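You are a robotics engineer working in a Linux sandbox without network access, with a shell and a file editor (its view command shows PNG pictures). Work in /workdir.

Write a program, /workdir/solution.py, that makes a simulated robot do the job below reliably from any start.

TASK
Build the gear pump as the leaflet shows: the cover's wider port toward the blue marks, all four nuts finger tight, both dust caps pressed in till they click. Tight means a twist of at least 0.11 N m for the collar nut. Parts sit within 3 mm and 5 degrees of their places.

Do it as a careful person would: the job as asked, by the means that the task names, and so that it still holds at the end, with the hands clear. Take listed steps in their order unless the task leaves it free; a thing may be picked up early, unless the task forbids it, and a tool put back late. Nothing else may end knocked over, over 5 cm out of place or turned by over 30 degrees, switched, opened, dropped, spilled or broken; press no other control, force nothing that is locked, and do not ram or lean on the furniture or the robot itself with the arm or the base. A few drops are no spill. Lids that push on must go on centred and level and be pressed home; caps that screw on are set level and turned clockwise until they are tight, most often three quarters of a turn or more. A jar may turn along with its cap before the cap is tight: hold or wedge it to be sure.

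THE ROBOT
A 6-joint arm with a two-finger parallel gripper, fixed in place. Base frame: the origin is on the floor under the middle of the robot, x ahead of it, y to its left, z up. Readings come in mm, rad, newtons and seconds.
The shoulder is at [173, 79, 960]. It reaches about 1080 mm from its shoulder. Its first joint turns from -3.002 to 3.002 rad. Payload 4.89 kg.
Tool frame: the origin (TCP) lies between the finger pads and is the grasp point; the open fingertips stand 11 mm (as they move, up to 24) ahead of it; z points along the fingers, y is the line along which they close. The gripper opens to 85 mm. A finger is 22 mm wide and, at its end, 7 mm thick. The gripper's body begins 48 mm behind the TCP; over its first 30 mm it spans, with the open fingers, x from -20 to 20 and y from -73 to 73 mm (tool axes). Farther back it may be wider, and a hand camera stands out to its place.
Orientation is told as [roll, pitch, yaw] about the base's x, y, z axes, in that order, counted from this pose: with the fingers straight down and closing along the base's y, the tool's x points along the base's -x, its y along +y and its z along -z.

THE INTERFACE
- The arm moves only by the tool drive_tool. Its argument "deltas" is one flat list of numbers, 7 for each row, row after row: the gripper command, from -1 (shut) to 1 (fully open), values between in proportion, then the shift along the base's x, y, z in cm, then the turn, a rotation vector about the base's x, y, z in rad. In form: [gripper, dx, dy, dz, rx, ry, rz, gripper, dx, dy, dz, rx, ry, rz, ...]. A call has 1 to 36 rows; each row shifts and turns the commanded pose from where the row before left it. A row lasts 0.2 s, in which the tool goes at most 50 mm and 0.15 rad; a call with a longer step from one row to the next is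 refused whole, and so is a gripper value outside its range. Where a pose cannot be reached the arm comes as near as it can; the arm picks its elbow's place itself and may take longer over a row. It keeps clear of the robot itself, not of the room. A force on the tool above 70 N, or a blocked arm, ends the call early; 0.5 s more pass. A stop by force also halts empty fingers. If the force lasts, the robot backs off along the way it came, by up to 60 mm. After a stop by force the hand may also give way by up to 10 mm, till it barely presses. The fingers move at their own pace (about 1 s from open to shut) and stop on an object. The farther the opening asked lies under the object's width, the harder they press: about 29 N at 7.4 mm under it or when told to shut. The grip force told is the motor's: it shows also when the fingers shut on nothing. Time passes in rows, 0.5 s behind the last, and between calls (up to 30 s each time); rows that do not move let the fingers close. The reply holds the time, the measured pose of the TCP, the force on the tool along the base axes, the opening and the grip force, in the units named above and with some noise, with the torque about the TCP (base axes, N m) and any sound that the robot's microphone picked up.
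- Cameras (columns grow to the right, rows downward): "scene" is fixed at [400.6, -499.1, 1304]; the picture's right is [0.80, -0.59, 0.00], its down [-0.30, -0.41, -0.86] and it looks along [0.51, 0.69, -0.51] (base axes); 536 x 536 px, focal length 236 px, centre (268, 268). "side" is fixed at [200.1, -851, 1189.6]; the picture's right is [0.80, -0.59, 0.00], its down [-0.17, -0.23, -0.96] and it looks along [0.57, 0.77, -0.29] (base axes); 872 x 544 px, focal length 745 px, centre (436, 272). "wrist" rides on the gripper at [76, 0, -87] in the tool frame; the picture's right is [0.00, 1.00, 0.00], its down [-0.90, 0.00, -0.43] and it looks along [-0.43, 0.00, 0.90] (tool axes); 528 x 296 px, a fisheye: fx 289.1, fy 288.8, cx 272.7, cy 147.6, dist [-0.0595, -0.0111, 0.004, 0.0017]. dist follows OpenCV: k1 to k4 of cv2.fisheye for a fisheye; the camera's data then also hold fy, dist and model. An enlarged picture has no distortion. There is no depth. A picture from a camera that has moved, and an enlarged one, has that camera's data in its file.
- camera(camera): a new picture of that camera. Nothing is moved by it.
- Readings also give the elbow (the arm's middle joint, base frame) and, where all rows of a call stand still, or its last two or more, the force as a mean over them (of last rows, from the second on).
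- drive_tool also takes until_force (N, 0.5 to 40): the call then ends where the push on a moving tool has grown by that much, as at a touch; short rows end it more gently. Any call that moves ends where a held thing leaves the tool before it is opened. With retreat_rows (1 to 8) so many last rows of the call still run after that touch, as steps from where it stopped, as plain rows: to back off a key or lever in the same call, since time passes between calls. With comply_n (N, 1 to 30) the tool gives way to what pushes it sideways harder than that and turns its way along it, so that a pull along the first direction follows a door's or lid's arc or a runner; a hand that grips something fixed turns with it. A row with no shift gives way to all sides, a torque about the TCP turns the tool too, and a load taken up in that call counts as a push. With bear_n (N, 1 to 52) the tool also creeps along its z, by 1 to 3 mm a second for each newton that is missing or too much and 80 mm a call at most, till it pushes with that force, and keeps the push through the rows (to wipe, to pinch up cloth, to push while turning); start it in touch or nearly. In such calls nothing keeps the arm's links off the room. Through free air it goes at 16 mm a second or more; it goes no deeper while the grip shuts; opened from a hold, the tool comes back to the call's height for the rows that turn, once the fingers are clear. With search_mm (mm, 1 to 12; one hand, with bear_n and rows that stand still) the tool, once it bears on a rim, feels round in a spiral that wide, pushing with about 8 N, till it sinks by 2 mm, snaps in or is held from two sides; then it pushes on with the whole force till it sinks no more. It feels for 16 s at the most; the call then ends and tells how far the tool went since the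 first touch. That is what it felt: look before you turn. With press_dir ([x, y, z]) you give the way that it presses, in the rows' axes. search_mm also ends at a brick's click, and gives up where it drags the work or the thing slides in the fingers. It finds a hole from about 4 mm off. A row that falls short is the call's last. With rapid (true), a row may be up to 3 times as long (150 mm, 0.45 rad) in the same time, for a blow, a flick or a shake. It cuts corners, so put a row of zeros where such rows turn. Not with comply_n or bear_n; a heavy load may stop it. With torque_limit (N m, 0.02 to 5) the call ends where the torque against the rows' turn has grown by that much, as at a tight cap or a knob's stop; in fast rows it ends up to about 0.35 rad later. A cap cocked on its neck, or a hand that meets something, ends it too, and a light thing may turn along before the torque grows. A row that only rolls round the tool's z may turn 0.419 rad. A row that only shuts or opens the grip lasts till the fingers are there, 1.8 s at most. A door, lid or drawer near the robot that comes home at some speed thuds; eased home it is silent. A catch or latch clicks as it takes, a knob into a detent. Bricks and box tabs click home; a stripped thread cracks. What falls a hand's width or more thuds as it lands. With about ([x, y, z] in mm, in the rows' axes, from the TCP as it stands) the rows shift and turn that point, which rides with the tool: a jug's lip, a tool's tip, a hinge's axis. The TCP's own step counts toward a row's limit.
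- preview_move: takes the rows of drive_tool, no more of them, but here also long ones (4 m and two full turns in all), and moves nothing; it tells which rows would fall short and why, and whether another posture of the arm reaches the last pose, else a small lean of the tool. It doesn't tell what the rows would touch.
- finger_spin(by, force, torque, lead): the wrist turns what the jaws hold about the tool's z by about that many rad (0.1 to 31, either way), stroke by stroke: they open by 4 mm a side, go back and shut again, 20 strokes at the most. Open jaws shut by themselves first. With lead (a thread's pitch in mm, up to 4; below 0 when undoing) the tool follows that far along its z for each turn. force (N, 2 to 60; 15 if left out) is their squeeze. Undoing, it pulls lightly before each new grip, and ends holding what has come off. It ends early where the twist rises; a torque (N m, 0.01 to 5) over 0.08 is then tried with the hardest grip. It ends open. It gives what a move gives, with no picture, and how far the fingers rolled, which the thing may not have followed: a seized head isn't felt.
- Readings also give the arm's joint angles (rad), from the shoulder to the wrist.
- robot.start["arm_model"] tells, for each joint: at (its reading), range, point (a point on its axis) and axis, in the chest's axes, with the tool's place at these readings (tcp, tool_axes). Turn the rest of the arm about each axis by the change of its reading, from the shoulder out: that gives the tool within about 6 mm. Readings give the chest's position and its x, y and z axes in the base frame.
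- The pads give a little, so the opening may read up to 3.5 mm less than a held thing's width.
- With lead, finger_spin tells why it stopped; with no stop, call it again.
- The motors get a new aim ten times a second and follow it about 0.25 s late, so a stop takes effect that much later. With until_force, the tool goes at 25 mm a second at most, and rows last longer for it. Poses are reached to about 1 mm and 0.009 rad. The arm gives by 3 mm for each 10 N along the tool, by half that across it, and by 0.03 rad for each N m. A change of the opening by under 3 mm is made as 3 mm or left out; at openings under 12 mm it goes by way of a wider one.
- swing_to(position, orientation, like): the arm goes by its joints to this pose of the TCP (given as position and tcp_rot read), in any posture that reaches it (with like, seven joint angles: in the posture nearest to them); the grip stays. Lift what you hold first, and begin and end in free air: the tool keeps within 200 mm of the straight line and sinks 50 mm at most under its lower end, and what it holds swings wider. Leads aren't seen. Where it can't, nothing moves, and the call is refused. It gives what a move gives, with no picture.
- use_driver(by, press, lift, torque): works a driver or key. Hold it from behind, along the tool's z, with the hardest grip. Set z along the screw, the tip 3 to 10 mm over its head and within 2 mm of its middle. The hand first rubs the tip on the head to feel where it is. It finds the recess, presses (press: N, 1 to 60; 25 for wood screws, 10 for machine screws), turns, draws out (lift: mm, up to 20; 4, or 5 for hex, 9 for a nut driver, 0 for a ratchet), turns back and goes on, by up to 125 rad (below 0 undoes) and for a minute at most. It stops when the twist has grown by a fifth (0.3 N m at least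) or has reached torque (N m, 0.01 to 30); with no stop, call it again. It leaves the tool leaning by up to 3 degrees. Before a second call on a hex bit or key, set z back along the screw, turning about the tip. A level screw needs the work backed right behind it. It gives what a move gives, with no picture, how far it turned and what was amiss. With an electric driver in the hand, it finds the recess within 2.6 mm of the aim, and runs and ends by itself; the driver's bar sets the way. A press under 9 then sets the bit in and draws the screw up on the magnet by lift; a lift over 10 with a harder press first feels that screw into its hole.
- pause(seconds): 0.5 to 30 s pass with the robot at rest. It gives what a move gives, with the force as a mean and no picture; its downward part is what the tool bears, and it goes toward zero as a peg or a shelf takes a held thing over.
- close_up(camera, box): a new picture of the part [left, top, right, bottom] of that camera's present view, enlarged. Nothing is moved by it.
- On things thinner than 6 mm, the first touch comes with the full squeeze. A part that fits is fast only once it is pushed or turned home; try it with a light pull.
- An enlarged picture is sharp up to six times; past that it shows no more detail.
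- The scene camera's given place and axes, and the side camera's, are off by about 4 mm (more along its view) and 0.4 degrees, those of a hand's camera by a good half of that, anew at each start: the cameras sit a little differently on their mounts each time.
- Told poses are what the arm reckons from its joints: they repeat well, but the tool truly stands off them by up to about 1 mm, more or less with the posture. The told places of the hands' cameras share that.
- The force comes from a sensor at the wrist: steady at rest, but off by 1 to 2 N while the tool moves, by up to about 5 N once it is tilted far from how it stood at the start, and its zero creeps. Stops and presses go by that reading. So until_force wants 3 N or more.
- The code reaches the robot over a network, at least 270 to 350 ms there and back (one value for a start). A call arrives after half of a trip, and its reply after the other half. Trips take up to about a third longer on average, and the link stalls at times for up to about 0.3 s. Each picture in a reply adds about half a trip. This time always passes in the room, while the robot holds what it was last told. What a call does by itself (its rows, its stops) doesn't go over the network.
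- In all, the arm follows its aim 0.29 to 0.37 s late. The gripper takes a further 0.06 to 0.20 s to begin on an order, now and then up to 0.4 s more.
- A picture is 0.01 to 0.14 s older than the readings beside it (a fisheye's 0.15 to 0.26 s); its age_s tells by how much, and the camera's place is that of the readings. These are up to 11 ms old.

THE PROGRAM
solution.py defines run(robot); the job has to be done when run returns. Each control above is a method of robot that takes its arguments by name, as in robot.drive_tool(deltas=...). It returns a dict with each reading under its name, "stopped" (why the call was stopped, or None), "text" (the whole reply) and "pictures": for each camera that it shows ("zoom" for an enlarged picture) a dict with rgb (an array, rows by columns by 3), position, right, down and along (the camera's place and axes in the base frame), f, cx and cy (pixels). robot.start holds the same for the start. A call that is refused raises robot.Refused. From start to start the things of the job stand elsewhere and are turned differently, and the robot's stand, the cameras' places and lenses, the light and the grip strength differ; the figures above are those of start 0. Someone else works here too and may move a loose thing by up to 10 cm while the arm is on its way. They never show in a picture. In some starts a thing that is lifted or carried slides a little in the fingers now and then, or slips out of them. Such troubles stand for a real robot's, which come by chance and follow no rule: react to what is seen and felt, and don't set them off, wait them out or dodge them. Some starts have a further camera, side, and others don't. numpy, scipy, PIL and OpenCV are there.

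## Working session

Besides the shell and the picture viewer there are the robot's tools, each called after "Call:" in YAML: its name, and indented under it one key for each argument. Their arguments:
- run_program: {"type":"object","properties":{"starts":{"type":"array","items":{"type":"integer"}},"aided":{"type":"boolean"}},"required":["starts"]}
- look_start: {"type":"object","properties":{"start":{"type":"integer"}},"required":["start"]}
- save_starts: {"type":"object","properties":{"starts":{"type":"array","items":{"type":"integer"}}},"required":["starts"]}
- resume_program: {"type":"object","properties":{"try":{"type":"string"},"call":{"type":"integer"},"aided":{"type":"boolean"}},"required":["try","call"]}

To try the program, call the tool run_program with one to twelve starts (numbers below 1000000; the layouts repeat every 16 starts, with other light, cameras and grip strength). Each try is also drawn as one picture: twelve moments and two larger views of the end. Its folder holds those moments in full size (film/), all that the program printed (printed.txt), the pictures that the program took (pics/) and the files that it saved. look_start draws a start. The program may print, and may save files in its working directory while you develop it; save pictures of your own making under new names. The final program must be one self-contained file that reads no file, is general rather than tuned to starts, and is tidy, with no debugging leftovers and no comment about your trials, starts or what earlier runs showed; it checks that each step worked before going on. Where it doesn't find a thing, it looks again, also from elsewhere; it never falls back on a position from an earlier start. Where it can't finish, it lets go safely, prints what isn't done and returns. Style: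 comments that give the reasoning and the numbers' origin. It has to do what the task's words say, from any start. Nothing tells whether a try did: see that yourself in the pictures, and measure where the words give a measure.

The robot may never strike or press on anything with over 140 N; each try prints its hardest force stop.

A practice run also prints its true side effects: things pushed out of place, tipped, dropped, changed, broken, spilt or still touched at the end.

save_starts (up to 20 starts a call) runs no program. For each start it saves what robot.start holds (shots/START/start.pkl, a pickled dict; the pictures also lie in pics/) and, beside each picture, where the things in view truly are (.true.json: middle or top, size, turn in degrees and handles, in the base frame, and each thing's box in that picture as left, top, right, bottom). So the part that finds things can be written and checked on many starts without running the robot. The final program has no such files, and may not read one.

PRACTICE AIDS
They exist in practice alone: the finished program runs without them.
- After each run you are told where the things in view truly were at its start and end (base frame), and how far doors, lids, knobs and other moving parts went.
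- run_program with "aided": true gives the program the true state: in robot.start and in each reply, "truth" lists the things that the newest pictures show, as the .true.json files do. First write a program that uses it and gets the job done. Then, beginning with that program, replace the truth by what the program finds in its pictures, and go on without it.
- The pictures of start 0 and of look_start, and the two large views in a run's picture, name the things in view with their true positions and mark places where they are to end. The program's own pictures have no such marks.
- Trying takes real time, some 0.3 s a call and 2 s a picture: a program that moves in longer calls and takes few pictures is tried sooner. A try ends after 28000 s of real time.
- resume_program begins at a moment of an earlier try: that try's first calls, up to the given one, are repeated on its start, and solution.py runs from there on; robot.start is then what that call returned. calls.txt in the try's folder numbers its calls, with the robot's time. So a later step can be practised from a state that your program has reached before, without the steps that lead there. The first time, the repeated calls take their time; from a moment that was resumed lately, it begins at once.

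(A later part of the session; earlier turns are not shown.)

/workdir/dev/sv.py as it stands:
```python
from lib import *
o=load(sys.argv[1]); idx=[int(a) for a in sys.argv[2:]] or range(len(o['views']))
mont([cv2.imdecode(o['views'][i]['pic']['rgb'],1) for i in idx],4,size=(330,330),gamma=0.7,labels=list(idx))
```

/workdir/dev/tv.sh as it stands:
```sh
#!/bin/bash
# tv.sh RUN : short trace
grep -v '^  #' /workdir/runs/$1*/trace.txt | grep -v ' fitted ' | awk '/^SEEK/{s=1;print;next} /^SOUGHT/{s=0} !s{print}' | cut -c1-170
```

```bash
cd /workdir; dev/tv.sh 025_start103 | awk '/^STEP 9/{s=1} /^STEP 10/{exit} s{print}'; python3 dev/sv.py 025_start89 0 1 2 3 4 5 6 7 8 9 10 11; head -20 runs/025_start89/trace.txt | cut -c1-150
```

```text
STEP 9 cover
 fit54 look thick housing standing s 0.64 like 0.95 at [980.1  38.4 750.3] d [3.1 1.1 0.1]
 fit55 look thin housing standing s 0.31 like 0.39 at [988.   38.3 745.2] d [11.  1.  0.]
 fit56 look centre plate standing s 0.00 like 0.00 at [986.8  36.5 745.3] d [ 9.9 -0.9  0. ]
 fit57 look cover standing s 0.86 like 1.00 at [976.9  38.1 752.1] d [-0.   0.8  0. ]
 plan cover 0.2s ('cost 0.9 gap 5.0 w 57.8 z', [0.06, 0.0, -1.0], 'swivel -0.66 1.68', 'to', [930.0, -100.0, 826.0])
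 fit58 reach_round cover s 0.67 d(tool) [-0.31  0.05  0.06] r [ 0  0 -1]
 fit59 check_held cover s 0.21 d(tool) [0.12 0.02 0.68] r [  0 -12   1]
 fit60 check_held cover s 0.64 d(tool) [0.07 0.11 2.08] r [  0 -14   2]
 fit61 check_held cover s 0.64 d(tool) [-0.11  0.12 -0.77] r [  0 -14   1]
 fit62 check_held cover s 0.46 d(tool) [-0.18  0.1  -1.6 ] r [ 0 10  0]
 fit63 check_held cover s 0.14 d(tool) [-0.12  0.02 -0.73] r [0 3 0]
 fit64 on_seat cover s 0.64 d [-0.2 -0.2 -0.6] r [ 1 -7  2]
SURVEY
  #1 t3 drive_ 11  p [ 484.8    0.  1132.9] d [-0.  -0.2 -0.3] r [-2 -3  0] F [ 0.6  0.  -0.4] T [0.01 0.08 0.  ] w 0.0 31.9  
  #4 t8 drive_ 14  p [ 622.6  272.1 1133.3] d [0.1 0.2 0.1] r [ 5  3 -3] F [ 0.   0.  -0.1] T [ 0.02 -0.01  0.01] w 0.0 32.9  
  #7 t13 drive_ 13  p [ 684.6    0.1 1133.4] d [-0.2 -0.1  0.2] r [3 2 0] F [0.1 1.5 0.3] T [-0.21  0.02  0.01] w 0.0 32.3  
  #10 t18 drive_ 13  p [ 622.7 -271.7 1133.2] d [ 0.  -0.2  0. ] r [0 4 5] F [0.1 0.7 0.8] T [-0.08  0.03  0.01] w 0.0 32.2  
  #13 t22 drive_ 13  p [ 660.4 -547.7 1141.3] d [-0.2  0.4  0.2] r [-1  1 -2] F [-0.7  1.4 -0.3] T [-0.19 -0.11 -0.01] w 0.0 32.7  
  #16 t27 drive_ 14  p [ 818.4 -294.  1141. ] d [ 0.3 -0.1 -0.1] r [-4  1  1] F [-0.8  0.5  0.1] T [-0.06 -0.13 -0.01] w 0.0 32.6  
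  #19 t32 drive_ 14  p [ 872.7   -0.1 1140.9] d [-0.4 -0.3 -0.2] r [ 0  0 -7] F [-0.5  0.8  0. ] T [-0.1  -0.08 -0.01] w 0.0 32.7  
  #22 t37 drive_ 14  p [ 818.4  294.5 1141.2] d [0.4 0.3 0.1] r [-1  1 -3] F [0.4 0.4 0.5] T [-0.05  0.04 -0.01] w 0.0 32.4  
  #25 t42 drive_ 14  p [ 659.9  548.3 1141.1] d [-0.4 -0.1 -0. ] r [-3  0 -2] F [0.2 1.3 0.6] T [-0.16  0.02  0.  ] w 0.0 33.1  
SURVEY
  #28 t59 drive_ 19  p [ 465.4  125.9 1133.1] d [-0.4  0.1 -0.1] r [ 2 -1  2] F [-0.2  0.2  0.9] T [-0.02 -0.03  0.01] w 0.0 32.5  
  #31 t64 drive_ 12  p [ 466.2 -125.4 1133.2] d [ 0.3 -0.   0. ] r [ 5 -4 -2] F [-0.8  0.4  0.7] T [-0.05 -0.1   0.01] w 0.0 32.1  
  #34 t69 drive_ 13  p [ 548.1 -390.3 1133.2] d [ 0.2 -0.   0. ] r [-2 -2  1] F [ 0.2  1.5 -0.1] T [-0.2   0.04  0.01] w 0.0 32.7  
  #37 t74 drive_ 13  p [ 669.1 -139.3 1133.2] d [-0.  -0.1  0. ] r [-2  3 -2] F [-0.5  0.1  0.3] T [ 0.   -0.07  0.01] w 0.0 32.3  
  #40 t78 drive_ 13  p [ 669.2  139.7 1133.1] d [ 0.2  0.1 -0.1] r [0 0 0] F [0.1 0.1 0.2] T [-0.01  0.02  0.01] w 0.0 32.5  
  #43 t83 drive_ 13  p [ 547.5  390.5 1132.9] d [-0.2 -0.1 -0.3] r [ 0  4 -3] F [-0.4 -0.1  0.1] T [ 0.01 -0.07  0.01] w 0.0 32.0  
  #46 t87 drive_ 11  p [ 750.6  428.3 1141. ] d [-0.3 -0.3 -0.1] r [0 4 2] F [0.4 0.3 0.5] T [-0.06  0.05  0.  ] w 0.0 32.3  
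  #49 t92 drive_ 14  p [ 859.5  149.7 1141. ] d [ 0.3 -0.1 -0.1] r [ 0 -1  2] F [-0.1  1.   0.3] T [-0.14 -0.01 -0.02] w 0.0 33.2  
  #52 t97 drive_ 14  p [ 859.4 -149.6 1141.8] d [ 0.2 -0.3  0.7] r [0 1 4] F [-0.4  0.9  0.2] T [-0.11 -0.06 -0.02] w 0.0 32.6  
```

View /tmp/m0.png

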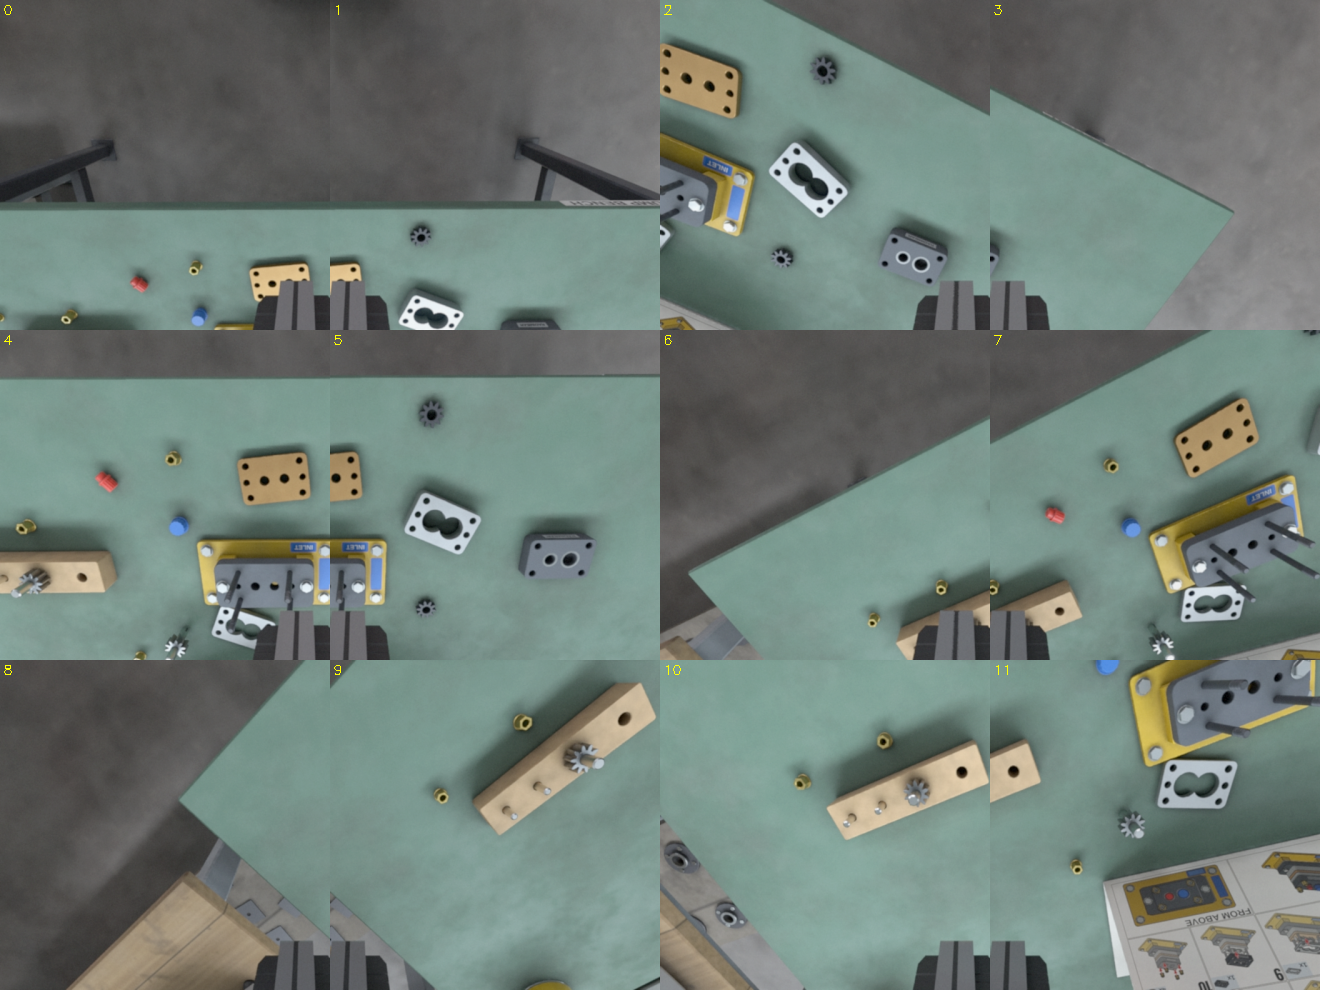

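```bash
cd /workdir; wc -l src/*.py; cat src/a_head.py src/b_shapes.py
```

```text
    65 src/a_head.py
   289 src/b_shapes.py
   246 src/c_vision.py
   168 src/d_arm.py
   328 src/e_scene.py
   230 src/f_cell.py
   106 src/g_grips.py
   317 src/h_handle.py
   224 src/i_build.py
    11 src/z_run.py
  1984 total
"""Build the gear pump: find each part with the hand camera, set it in the leaflet's order, check it.

Lengths are in mm, angles in rad, forces in N.  A pose is a 4 x 4 matrix in the base frame unless
its name says otherwise.  Every part's own z is its upward axis when built in, with 0 at its foot.
"""
import functools
import itertools

import cv2
import numpy as np
from scipy.ndimage import grey_dilation, maximum_filter1d
from scipy.spatial.transform import Rotation

X, Y, Z = np.eye(3)
RANDOM = np.random.default_rng(0)


# ------------------------------------------------------------------------------------- geometry

def turn(vector):
    return Rotation.from_rotvec(vector).as_matrix()


def turn_vector(matrix):
    return Rotation.from_matrix(matrix[:3, :3]).as_rotvec()


def pose(point=(0, 0, 0), axes=np.eye(3)):
    result = np.eye(4)
    result[:3, :3], result[:3, 3] = axes, point
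    return result


def inverse(frame):
    return pose(-frame[:3, :3].T @ frame[:3, 3], frame[:3, :3].T)


def carry(frame, points):
    """Points given in `frame`, told in the frame that `frame` stands in."""
    return np.asarray(points, float) @ frame[:3, :3].T + frame[:3, 3]


def shifted(frame, vector):
    return pose(frame[:3, 3] + vector, frame[:3, :3])


def heading(vector):
    return np.arctan2(vector[1], vector[0])


def level(angle):
    return np.array([np.cos(angle), np.sin(angle), 0.0])


def wrap(angle, period=2 * np.pi):
    return (angle + period / 2) % period - period / 2


def length(vector):
    return np.linalg.norm(vector, axis=-1)


def angle_between(a, b):
    return np.arccos(np.clip(a @ b / (length(a) * length(b)), -1, 1))


# --------------------------------------------------------------------------------------- shapes

def circle(radius, x=0.0, y=0.0):
    a = np.linspace(0, 2 * np.pi, max(24, int(6 * radius)), endpoint=False)
    return np.c_[x + radius * np.cos(a), y + radius * np.sin(a)]


def oblong(half_x, half_y, corner, x=0.0, y=0.0):
    points = []
    for k, (sx, sy) in enumerate(((1, 1), (-1, 1), (-1, -1), (1, -1))):
        for a in (k + np.linspace(0, 1, 6)) * np.pi / 2:
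            points.append((x + sx * (half_x - corner) + corner * np.cos(a),
                           y + sy * (half_y - corner) + corner * np.sin(a)))
    return np.array(points)


def hexagon(flats):
    """Two flats face along y."""
    return np.array([level(a)[:2] for a in np.arange(6) * np.pi / 3]) * flats / np.sqrt(3)


def toothed():
    """Ten teeth, one of them along x; a flank is given as (radius, half width)."""
    flank = [(9.3, 1.55), (11.75, 1.75), (13.5, 1.4), (15.0, 0.6)]
    tooth = np.array([(r, -w, 0) for r, w in flank] + [(r, w, 0) for r, w in flank[::-1]])
    return np.vstack([tooth @ turn(Z * k * np.pi / 5).T for k in range(10)])[:, :2]


def cavity(radius, apart):
    """Two overlapping bores."""
    half = np.pi - np.arccos(apart / radius)
    arc = np.array([level(a)[:2] * radius + (apart, 0) for a in np.linspace(-half, half, 60)[:-1]])
    return np.vstack([arc, -arc])


def lattice(low, high, spacing):
    """Points that fill a box, its faces included."""
    ticks = [np.linspace(a, b, int(np.ceil((b - a) / spacing)) + 1) for a, b in zip(low, high)]
    return np.stack(np.meshgrid(*ticks), -1).reshape(-1, len(ticks))


def through_box(points, rays, low, high):
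    """How far along each ray it enters and leaves the box."""
    hits = (np.array([low, high])[:, None] - points) / np.where(np.abs(rays) < 1e-9, 1e-9, rays)
    return np.maximum(hits.min(0).max(1), 0.6), hits.max(0).min(1)


class Prism:
    """An outline drawn out from `low` to `high`, with through holes and bevelled ends."""

    def __init__(self, outline, low, high, holes=(), bevel=(0, 0), marks=()):
        self.outline, self.low, self.high = outline, low, high
        self.holes, self.bevel, self.marks = holes, bevel, marks


class Shape:
    """A union of prisms that can tell which of its edges a camera sees."""
    CELL = 0.25

    def __init__(self, *prisms, spacing=1.0):
        self.prisms, self.spacing = prisms, spacing
        self.cuts = np.unique([z for p in prisms for z in (p.low, p.high)]).astype(float)
        self.half = np.abs(np.vstack([p.outline for p in prisms])).max(axis=0)
        self.height = self.cuts[-1]
        self.middle = Z * (self.cuts[0] + self.cuts[-1]) / 2
        self.radius = length(np.r_[self.half, self.height - self.middle[2]])
        self.rims = np.vstack([rim for p in prisms for rim in self._rims(p)])
        self.slabs = np.array([self._slab(z) for z in (self.cuts[1:] + self.cuts[:-1]) / 2])
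        self.corners = [np.vstack([np.c_[p.outline, np.full(len(p.outline), z)] for z in (p.low, p.high)])
                        for p in prisms]
        cells = lattice(np.r_[-self.half, self.cuts[0]] + 0.5, np.r_[self.half, self.height] - 0.5, 1.3 * spacing)
        self.filling = cells[self.contains(cells)]

    def walls(self):
        """For each prism, points all over its outer wall."""
        return [np.array([np.r_[xy, z] for xy in self._samples(p.outline, 0.5)[0]
                          for z in np.linspace(p.low + p.bevel[0] / 2, p.high - p.bevel[1] / 2,
                                               int(2 * (p.high - p.low)) + 2)]) for p in self.prisms]

    @staticmethod
    def _samples(loop, spacing):
        """Evenly spread points of a closed line, and its direction at each."""
        sides = np.roll(loop, -1, axis=0) - loop
        ends = np.cumsum(length(sides))
        count = max(12, int(ends[-1] / spacing))
        at = (np.arange(count) + 0.5) * ends[-1] / count
        k = np.searchsorted(ends, at)
        along = sides[k] / length(sides[k])[:, None]
        return loop[k] + sides[k] - along * (ends[k] - at)[:, None], along

    def _rims(self, prism):
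        """Rows of: point, direction, and the normals of the two faces that meet there."""
        loops = [(prism.outline, 1)] + [(h, -1) for h in prism.holes] + [(m, 0) for m in prism.marks]
        for loop, side in loops:
            xy, along = self._samples(loop, self.spacing)
            flat = np.zeros((len(xy), 1))
            wall = side * np.c_[along[:, 1], -along[:, 0], flat]
            for z, up, bevel in ((prism.low, -1, prism.bevel[0]), (prism.high, 1, prism.bevel[1])):
                point, face = np.c_[xy, flat + z], np.c_[flat, flat, flat + up]
                if side == 1 and bevel:
                    slope = (wall + face) / np.sqrt(2)
                    yield np.c_[point - wall * bevel, along, flat, face, slope]
                    yield np.c_[point - face * bevel, along, flat, wall, slope]
                elif side or up == 1:
                    yield np.c_[point, along, flat, face, wall if side == 1 else face]

    def _slab(self, z):
        """The section at height z as a raster, a cell thinner so that no face hides itself."""
        raster = np.zeros((2 * self.half[::-1] / self.CELL).astype(int) + 9, np.uint8)
        for prism in (p for p in self.prisms if p.low < z < p.high):
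            for loop, value in [(prism.outline, 1)] + [(h, 0) for h in prism.holes]:
                cells = (loop + self.half) / self.CELL + 4
                cv2.fillPoly(raster, [np.round(cells * 16).astype(np.int32)], value, shift=4)
        return cv2.erode(raster, np.ones((5, 5), np.uint8)).astype(bool)

    def contains(self, points):
        slab = np.searchsorted(self.cuts, points[..., 2]) - 1
        near = (slab >= 0) & (slab < len(self.slabs)) & (np.abs(points[..., :2]) < self.half).all(-1)
        cell = ((points[near][:, :2] + self.half) / self.CELL + 4.5).astype(int)
        near[near] = self.slabs[slab[near], cell[:, 1], cell[:, 0]]
        return near

    def hides(self, points, eye):
        """Which of the points (own frame) lie behind this shape for a camera at `eye`."""
        ray = (eye - points) / length(eye - points)[:, None]
        enter, leave = through_box(points, ray, np.r_[-self.half, self.cuts[0]], np.r_[self.half, self.height])
        hidden = leave > enter
        if hidden.any():
            span = (leave - enter)[hidden, None]
            steps = enter[hidden, None] + span * np.linspace(0, 1, int(min(span.max(), 70)) + 3)
            marched = points[hidden, None] + ray[hidden, None] * steps[..., None]
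            hidden[hidden] = self.contains(marched).any(axis=1)
        return hidden

    def edges(self, eye):
        """Points and directions of the rims and outlines that are seen from `eye` (own frame)."""
        ray = (eye - self.rims[:, :3]) / length(eye - self.rims[:, :3])[:, None]
        facing = np.maximum((ray * self.rims[:, 6:9]).sum(1), (ray * self.rims[:, 9:]).sum(1)) > 0.06
        found = [self.rims[facing, :6]]
        for prism in self.prisms:
            sides = np.roll(prism.outline, -1, axis=0) - prism.outline
            to_eye = eye[:2] - prism.outline
            front = sides[:, 1] * to_eye[:, 0] > sides[:, 0] * to_eye[:, 1]
            for corner in prism.outline[front != np.roll(front, 1)]:
                steep = length(eye[:2] - corner) / length(eye - np.r_[corner, prism.high])
                step = self.spacing / max(steep, 0.05)
                zs = np.arange(prism.low + prism.bevel[0] + step / 2, prism.high - prism.bevel[1], step)
                found.append(np.array([np.r_[corner, z, Z] for z in zs]).reshape(-1, 6))
        found = np.vstack(found)
        found = found[~self.hides(found[:, :3], eye)]
        return found[:, :3], found[:, 3:]


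# ---------------------------------------------------------------------------------------- parts

# Colours, as the logarithms of red / green and blue / green less those of the bench's paint.
UNSEEN, GREEN, GREY, WARM, RED, BLUE = range(6)
HUES = [(GREY, 0.22, 0.15), (WARM, 0.45, -0.2), (WARM, 0.4, -0.7), (RED, 1.1, 0.0), (BLUE, -0.3, 0.6)]


class Kind:
    """A sort of thing, and how it is gripped when it stands the right way up.

    The fingers close along its own y on `width`, their tips at its own height `tips`.  It looks the
    same after a turn by `period` (0 if round).  On its side it rests on the rim `lying`: that rim's
    height and radius, and the angle by which the top end droops.  A plate's side is its short end.
    """

    def __init__(self, name, shape, colour, period, width=0.0, tips=0.0, lying=None, reversible=False):
        self.name, self.shape, self.colour, self.period = name, shape, colour, period
        self.width, self.tips, self.reversible = width, tips, reversible
        self.rests = {"standing": np.eye(4)}
        if lying:
            at, radius, droop = lying
            axes = turn(Y * droop) @ (np.c_[Y, Z, X] if period < np.pi else np.c_[Z, -Y, X])
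            self.rests["lying"] = pose(turn(Y * droop) @ (-at, 0, radius), axes)
        if width and not reversible:
            self.rests["inverted"] = pose(Z * shape.height, turn(X * np.pi))


# All sizes were measured on enlarged pictures of the parts, rectified onto their faces.  The pump's
# frame has its origin on top of the base plate, between the bores, and x toward the blue marks.
STUDS = [(34, 20), (-34, -20), (34, -20), (-34, 20)]  # crosswise, the order for the nuts
STUD_TOP = 76.1
DOWEL, BORE = 36.0, 12.75
BENCH = 740.0  # height of the bench top
DECK = 46.0  # top of the base plate over the bench
WIDE_PORT, NARROW_PORT = 13.3, -13.9
RACK_TOP = 38.7
TOOTH = np.pi / 5
PLATE = oblong(43.8, 28.9, 7)
STUD_HOLES = [circle(4.4, x, y) for x, y in STUDS]
PLATE_HOLES = STUD_HOLES + [circle(4.25, x) for x in (DOWEL, -DOWEL)]


def shaft_gear(below):
    return Shape(Prism(circle(6), 0, below, bevel=(1.5, 0)), Prism(toothed(), below, below + 19.6),
                 Prism(circle(6), below + 19.6, below + 46.5, bevel=(0, 1.5)))


def plate(height, **details):
    return Shape(Prism(PLATE, 0, height, **details), spacing=1.5)


def dust_cap(plug, flange, head):
    return Shape(Prism(circle(plug), 0, 8.5, bevel=(1.3, 0)), Prism(circle(flange), 8.5, 10.5),
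                 Prism(circle(head), 10.5, 22.9), spacing=0.8)


FIXTURE = Kind("base", Shape(
    Prism(oblong(95.1, 50.2, 7), -DECK, -38.2, marks=[oblong(8, 25, 2, 82), oblong(18, 7, 2, 52, 41.4)]),
    *[Prism(oblong(10.6, 29.7, 1, x), -38.2, -19.2) for x in (52.8, -52.8)],
    Prism(oblong(65.9, 32.7, 10), -19.2, 0,
          holes=[circle(r, side * x) for r, x in ((4.1, DOWEL), (6.2, BORE)) for side in (1, -1)]),
    *[Prism(circle(8.8, x), 0, 1.5) for x in (56, -56)],
    *[Prism(circle(3.7, x, y), 0, STUD_TOP, bevel=(0, 1.3)) for x, y in STUDS], spacing=1.5), GREY, 2 * np.pi)
FIXTURE.rests["standing"] = pose(Z * DECK)
# The tops of the fixture's bolt heads, which stand at any turn and so give no edges to go by.
BOLTS = [np.c_[circle(7.5, side * x, y), np.full(45, z + 7)] for side in (1, -1)
         for x, y, z in ((82.5, 38, -38.2), (82.5, -38, -38.2), (56, 0, 0))]
RACK = Kind("rack", Shape(Prism(oblong(97.3, 22.5, 2), 0, RACK_TOP, holes=[
    circle(r, x) for r, x in ((6.6, -71.3), (6.6, -15.7), (4.9, 32.3), (4.9, 74.3))]), spacing=2), WARM, 2 * np.pi)
PIN = Kind("dowel pin", Shape(Prism(circle(4), 0, 61, bevel=(1.5, 1.5)), spacing=0.7), GREY, 0,
           width=8, tips=46, lying=(30.5, 4, 0), reversible=True)
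DRIVE = Kind("drive gear", shaft_gear(32.7), GREY, TOOTH, width=12, tips=59, lying=(42.5, 14.4, 0))
IDLER = Kind("idler gear", shaft_gear(12.7), GREY, TOOTH, width=12, tips=39, lying=(22.5, 14.4, 0))
THICK = Kind("thick housing", plate(19.9, holes=PLATE_HOLES + [cavity(15.43, BORE)]), GREY, np.pi,
             width=57.8, tips=4, lying=(10, 43.8, 0), reversible=True)
THIN = Kind("thin housing", plate(10, holes=PLATE_HOLES + [cavity(15.43, BORE)]), GREY, np.pi,
            width=57.8, tips=1.5, reversible=True)
CENTRE = Kind("centre plate", plate(10, holes=PLATE_HOLES + [circle(6.27, x) for x in (BORE, -BORE)]), WARM, np.pi,
              width=57.8, tips=1.5, reversible=True)
COVER = Kind("cover", plate(23.7, holes=STUD_HOLES, marks=[
    circle(r, x) for r, x in ((9.5, WIDE_PORT), (12.7, WIDE_PORT), (6.7, NARROW_PORT), (10.15, NARROW_PORT))]),
    GREY, 2 * np.pi, width=57.8, tips=6, lying=(12, 43.8, 0))
NARROW = Kind("narrow gear", Shape(Prism(toothed(), 0, 9.5, holes=[circle(6.4)])), GREY, TOOTH,
              width=28.9, tips=1.8, reversible=True)
NUT = Kind("collar nut", Shape(Prism(circle(8.55), 0, 1.75), Prism(hexagon(13), 1.75, 16.4, holes=[circle(4)]),
                               spacing=0.7), WARM, np.pi / 3, width=13, tips=4.5, lying=(1.75, 8.55, 0.14))
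BLUE_CAP = Kind("blue cap", dust_cap(9.2, 11.5, 9.7), BLUE, 0, width=19.4, tips=12, lying=(10.5, 11.5, 0.14))
RED_CAP = Kind("red cap", dust_cap(6.5, 8.95, 7.4), RED, 0, width=14.8, tips=12, lying=(10.5, 8.95, 0.12))
PLATES, SHAFTS, CAPS = (THICK, THIN, CENTRE, COVER), (DRIVE, IDLER), (BLUE_CAP, RED_CAP)
# What the rack holds: the kind, the hole's place along the rack, and the height of the part's foot.
RACK_HOLES = [(DRIVE, -71.3, RACK_TOP - 32.7), (IDLER, -15.7, RACK_TOP - 12.7), (PIN, 32.3, 5.0), (PIN, 74.3, 5.0)]


def alike(kind):
    """The kinds that it may be taken for from afar."""
    return next((group for group in (PLATES, SHAFTS) if kind in group), (kind,))


class Thing:
    """A thing at a pose, in one of its kind's rests or else "askew".

    How well pictures bear it out, from 0 to 1, is told by its `edges`, and in all by its `support`.
    """

    def __init__(self, kind, frame, rest="standing", support=0.0):
        self.kind, self.shape, self.frame, self.rest = kind, kind.shape, frame, rest
        self.support = self.edges = support

    @property
    def middle(self):
        return carry(self.frame, self.shape.middle)

    @property
    def blocks(self):
        return [carry(self.frame, corners) for corners in self.shape.corners]

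    @property
    def top(self):
        return max(block[:, 2].max() for block in self.blocks)

    @property
    def bottom(self):
        return min(block[:, 2].min() for block in self.blocks)

    @property
    def on_bench(self):
        return self.bottom < BENCH + 2.5

    def points(self, count):
        return carry(self.frame, self.shape.filling[::len(self.shape.filling) // count + 1])

    def hides(self, points, eye):
        back = inverse(self.frame)
        return self.shape.hides(carry(back, points), carry(back, eye))
```

```bash
cd /workdir; cat src/c_vision.py
```

```text
# ------------------------------------------------------------------------- pictures and fitting

def disc(radius):
    return cv2.getStructuringElement(cv2.MORPH_ELLIPSE, (2 * int(radius) + 1,) * 2)


def slopes(image, least_grain):
    """An image's slopes along x and y, in units of its grain.  Most of it is plain, so that is the median."""
    both = [cv2.Sobel(image, cv2.CV_32F, *order, scale=1 / 8) for order in ((1, 0), (0, 1))]
    return np.array(both) / np.float32(max(np.median(length(np.dstack(both))), least_grain))


def edgeness(dx, dy, nx, ny):
    """Slope across an edge of that normal, less the slope along it."""
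    return np.maximum(length(dx * nx + dy * ny) - length(dx * ny - dy * nx), 0)


class View:
    """A picture whose camera sits at `mount` on `tool`; `hand` lists the hand's boxes on that tool."""

    def __init__(self, picture, tool, mount=np.eye(4), hand=()):
        self.picture, self.tool, self.frame, self.hand = picture, tool, tool @ mount, hand
        self.rgb = np.asarray(picture["rgb"])
        self.size = np.array(self.rgb.shape[1::-1])
        self.focal = np.array([picture["f"], picture.get("fy", picture["f"])])
        self.centre = np.array([picture["cx"], picture["cy"]]) - 0.5
        self.lens = picture.get("dist")
        # The root evens out the contrast of edges on dark and on bright parts.
        self.slope = slopes(cv2.GaussianBlur(np.sqrt(self.rgb.astype(np.float32) / 255), (0, 0), 0.9), 0.0012)

    @property
    def eye(self):
        return self.frame[:3, 3]

    def _bend(self, angle):
        return angle * (1 + sum(k * angle ** (2 * i + 2) for i, k in enumerate(self.lens)))

    def project(self, points):
        local = (points - self.eye) @ self.frame[:3, :3]
        if self.lens is None:
            scale = 1 / np.maximum(local[..., 2], 1e-3)
        else:
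            out = np.maximum(length(local[..., :2]), 1e-9)
            scale = self._bend(np.arctan2(out, local[..., 2])) / out
        return self.centre + self.focal * local[..., :2] * scale[..., None]

    def onto(self, pixels, z):
        """Where the rays through these pixels meet the level z."""
        flat = (np.asarray(pixels, float) - self.centre) / self.focal
        if self.lens is not None:
            angle = out = np.maximum(length(flat), 1e-9)
            for _ in range(8):
                angle = angle + out - self._bend(angle)
            flat = flat * (np.tan(angle) / out)[..., None]
        ray = np.concatenate([flat, np.ones_like(flat[..., :1])], -1) @ self.frame[:3, :3].T
        return self.eye + ray * ((z - self.eye[2]) / ray[..., 2:])

    def inside(self, pixels, border=2):
        return ((pixels >= border) & (pixels < self.size - 1 - border)).all(-1)

    def scale(self, point):
        """Pixels to the mm at that point."""
        step = self.project(np.array([point, point + self.frame[:3, 0]]))
        return length(step[1] - step[0])

    def sample(self, image, pixels):
        pixels = np.asarray(pixels, np.float32)
        return cv2.remap(image, pixels[..., 0], pixels[..., 1], cv2.INTER_LINEAR)

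    def unhidden(self, points, solids=()):
        seen = np.ones(len(points), bool)
        local = carry(inverse(self.tool), points)
        rays = carry(inverse(self.tool), self.eye) - local
        for low, high in self.hand:
            enter, leave = through_box(local, rays / length(rays)[:, None], low - 0.3, high + 0.3)
            seen &= leave < enter
        for thing in solids:
            seen &= ~thing.hides(points, self.eye)
        return seen

    def shows(self, points, solids):
        """The share of the points that are in the picture and not hidden."""
        return (self.inside(self.project(points), 6) & self.unhidden(points, solids)).mean()

    def silhouette(self, clouds, border):
        """Which pixels the clouds' convex hulls cover, with `border` pixels to spare."""
        mask = np.zeros(self.rgb.shape[:2], np.uint8)
        for cloud in clouds:
            cloud = cloud[(cloud - self.eye) @ self.frame[:3, 2] > 10]
            if len(cloud):
                cv2.fillConvexPoly(mask, cv2.convexHull(np.round(self.project(cloud)).astype(np.int32)), 1)
        return cv2.dilate(mask, disc(border)) > 0

    def tones(self):
        """For each pixel, the logarithms of red / green, blue / green and green."""
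        soft = np.log(cv2.GaussianBlur(self.rgb.astype(np.float32), (0, 0), 1.0) + 6)  # +6 calms dark pixels
        return np.dstack([soft[..., ::2] - soft[..., 1:2], soft[..., 1]])

    def hue_slope(self):
        return slopes(cv2.GaussianBlur(self.tones[..., :2], (0, 0), 0.8), 0.002)

    def colours(self):
        """Each pixel's colour class.  Hues count from the bench's, which takes out the camera's cast."""
        hue = self.tones[..., :2].copy()
        paint = hue[(hue[..., 0] < -0.14) & (hue[..., 1] < 0.03) & (hue[..., 1] > hue[..., 0])]
        hue -= np.median(paint, axis=0) if len(paint) > 0.03 * self.size.prod() else (-0.27, -0.11)
        nearest = np.argmin([length(hue - np.float32(known[1:])) for known in HUES], axis=0)
        colours = np.array([known[0] for known in HUES], np.uint8)[nearest]
        colours[length(hue) < 0.13] = GREEN  # shade and gloss move the paint's hue by up to 0.1
        colours[self.silhouette([carry(self.tool, lattice(*box, 15)) for box in self.hand], 8)] = UNSEEN
        return colours

    def changes(self, old):
        """For each pixel, from 0 to 1, how plainly it differs from an older picture from the same place."""
        pixels = old.project(self.onto(np.dstack(np.meshgrid(*map(np.arange, self.size))), BENCH + DECK))
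        then = old.sample(old.tones, pixels)
        now = self.tones - np.median(self.tones - then, axis=(0, 1))  # the camera may set its exposure anew
        # Edges may lie two pixels apart.  Shadows only darken, and grain makes up to 4 %.
        more, less = now - cv2.dilate(then, disc(2)), cv2.erode(then, disc(2)) - now
        off = np.maximum(more * (1.5, 1.5, 0.7), less * (1.5, 1.5, 0.3)).max(axis=-1)
        return np.clip((off - 0.04) / 0.1, 0, 1) * old.inside(pixels)

    def outline(self, shape, frame, solids=()):
        """The shape's edge points that are seen (own frame), their pixels and normals there."""
        points, along = shape.edges(carry(inverse(frame), self.eye))
        pixels = self.project(carry(frame, points))
        keep = self.inside(pixels) & self.unhidden(carry(frame, points), solids)
        along = self.project(carry(frame, points[keep] + 0.1 * along[keep])) - pixels[keep]
        normals = np.c_[along[:, 1], -along[:, 0]] / np.maximum(length(along), 1e-9)[:, None]
        return points[keep], pixels[keep], normals

    def slope_for(self, shape, frame):
        """The highlights along a fallen pin are stronger than its outline, which only the hue shows."""
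        return self.hue_slope if shape is PIN.shape and abs(frame[2, 2]) < 0.9 else self.slope

    def match(self, shape, frame, reach, solids=()):
        """For each seen edge point, the picture's edge within `reach` mm across it."""
        points, pixels, normals = self.outline(shape, frame, solids)
        if len(points) < 8:
            return np.zeros((0, 3)), np.zeros((0, 2)), np.zeros((0, 2)), np.zeros(0)
        span = max(reach * self.scale(carry(frame, shape.middle)), 1.5)
        steps = np.arange(-np.ceil(2 * span) - 1, np.ceil(2 * span) + 2) / 2
        across = pixels[:, None] + normals[:, None] * steps[:, None]
        dx, dy = (self.sample(image, across) for image in self.slope_for(shape, frame))
        strength = edgeness(dx, dy, normals[:, :1, None], normals[:, 1:, None])
        before, here, after = strength[:, :-2], strength[:, 1:-1], strength[:, 2:]
        worth = (here > before) * (here >= after) * here / (here + 6)
        k = (worth * np.exp(-(steps[1:-1] / span) ** 2)).argmax(axis=1)
        before, here, after, worth = (a[np.arange(len(k)), k] for a in (before, here, after, worth))
        offset = steps[k + 1] + 0.25 * (after - before) / np.maximum(2 * here - before - after, 1e-6)
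        return points, pixels + normals * np.where(worth > 0, offset, 0)[:, None], normals, worth

    def misses(self, frame, matches):
        """How far (mm) the matched edges lie from where the pose puts them."""
        points, targets, normals, _ = matches
        if not len(points):
            return np.zeros(0)
        points = carry(frame, points)
        return ((self.project(points) - targets) * normals).sum(1) / self.scale(points.mean(axis=0))

    def support(self, shape, frame, solids=()):
        """The share of the seen edge points that lie on a plain edge of the picture."""
        matches = self.match(shape, frame, 0.6, solids)
        if not len(matches[0]):
            return 0.0
        allowed = max(0.45, 0.9 / self.scale(carry(frame, shape.middle)))
        return float(np.mean((np.abs(self.misses(frame, matches)) < allowed) & (matches[3] > 0.3)))

    def search(self, shape, frames, reach, solids=(), best=3):
        """Slide each pose over the bench by up to `reach`; the best as (score, pose)."""
        middle = carry(frames[0], shape.middle)
        shrink = min(1.0, 1.5 / self.scale(middle))  # cells of 0.7 mm are fine enough to start a fit
        span = int(np.ceil(reach * self.scale(middle) * shrink))
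        around = int(1.3 * shape.radius * self.scale(middle) + span / shrink) + 4
        low = np.clip(self.project(middle).astype(int) - around, 0, self.size - 8)
        high = np.clip(self.project(middle).astype(int) + around, low + 8, self.size)
        dx, dy = self.slope_for(shape, frames[0])[:, low[1]:high[1], low[0]:high[0]]
        maps = []
        for a in np.arange(8) * np.pi / 8:
            edge = edgeness(dx, dy, *level(a)[:2].astype(np.float32)).astype(np.float32)
            edge = cv2.dilate(edge / (edge + 6), np.ones((int(1 / shrink) | 1,) * 2, np.uint8))
            edge = cv2.resize(edge, None, fx=shrink, fy=shrink, interpolation=cv2.INTER_AREA)
            edge = cv2.GaussianBlur(edge, (0, 0), 0.7)
            # Less its surroundings, so that clutter scores no better than a plain bench.
            maps.append(np.pad(edge - 0.7 * cv2.GaussianBlur(edge, (0, 0), 4), span + 1))
        windows = np.lib.stride_tricks.sliding_window_view(np.array(maps), (2 * span + 1,) * 2, (1, 2))
        found = []
        for frame in frames:
            _, pixels, normals = self.outline(shape, frame, solids)
            cells = np.round((pixels - low + 0.5) * shrink + 0.5).astype(int)
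            keep = ((cells >= 0) & (cells < windows.shape[2:0:-1])).all(1)
            if keep.sum() < 8:
                continue
            bins = np.round(heading(normals[keep].T) * 8 / np.pi).astype(int) % 8
            scores = windows[bins, cells[keep, 1], cells[keep, 0]].sum(axis=0) / (keep.sum() + 10)
            slide = (np.array(np.unravel_index(scores.argmax(), scores.shape))[::-1] - span) / shrink
            middle = carry(frame, shape.middle)
            moved = self.onto(self.project(middle) + slide, middle[2])
            found.append((float(scores.max()), shifted(frame, moved - middle)))
        return sorted(found, key=lambda item: -item[0])[:best]


def settle(misses, worth, state, spread, tolerance):
    """Robust least squares for a state whose entries are expected within `spread` of zero."""
    free = np.flatnonzero(spread)
    state = state.copy()
    base = misses(state)
    slopes = np.array([(misses(state + 0.01 * spread * (np.arange(len(state)) == k)) - base) / 0.01
                       for k in free]).T
    step = np.zeros(len(free))
    for _ in range(5):
        # Neighbouring edge points share their errors, so each counts as good to 1 mm only.
        weight = worth / (1 + ((base + slopes @ step) / tolerance) ** 2) ** 2
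        step = -np.linalg.solve(slopes.T * weight @ slopes + np.eye(len(free)),
                                slopes.T * weight @ base + state[free] / spread[free])
    state[free] += step * spread[free]
    return state


def nudged(frame, state, pivot, axes=np.eye(3)):
    """The pose shifted by state[:3] and turned about `pivot` by state[3:], both along `axes`."""
    rotation = turn(axes @ state[3:6])
    return pose(pivot + rotation @ (frame[:3, 3] - pivot) + axes @ state[:3], rotation @ frame[:3, :3])


def fit(shape, frame, views, spread, solids=(), axes=np.eye(3), reaches=(1.8, 1.2, 0.8, 0.6)):
    """Draw a pose onto the pictures' edges.  Returns the pose and its support."""
    pivot, state, spread = carry(frame, shape.middle), np.zeros(6), np.array(spread, float)
    for reach in reaches:
        matches = [view.match(shape, nudged(frame, state, pivot, axes), reach, solids) for view in views]
        worth = np.concatenate([m[3] for m in matches])
        if not len(worth):
            return frame, 0.0

        def misses(trial):
            placed = nudged(frame, trial, pivot, axes)
            return np.concatenate([view.misses(placed, m) for view, m in zip(views, matches)])

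        state = settle(misses, worth, state, spread, 0.8 * reach)
    frame = nudged(frame, state, pivot, axes)
    return frame, float(np.mean([view.support(shape, frame, solids) for view in views]))
```

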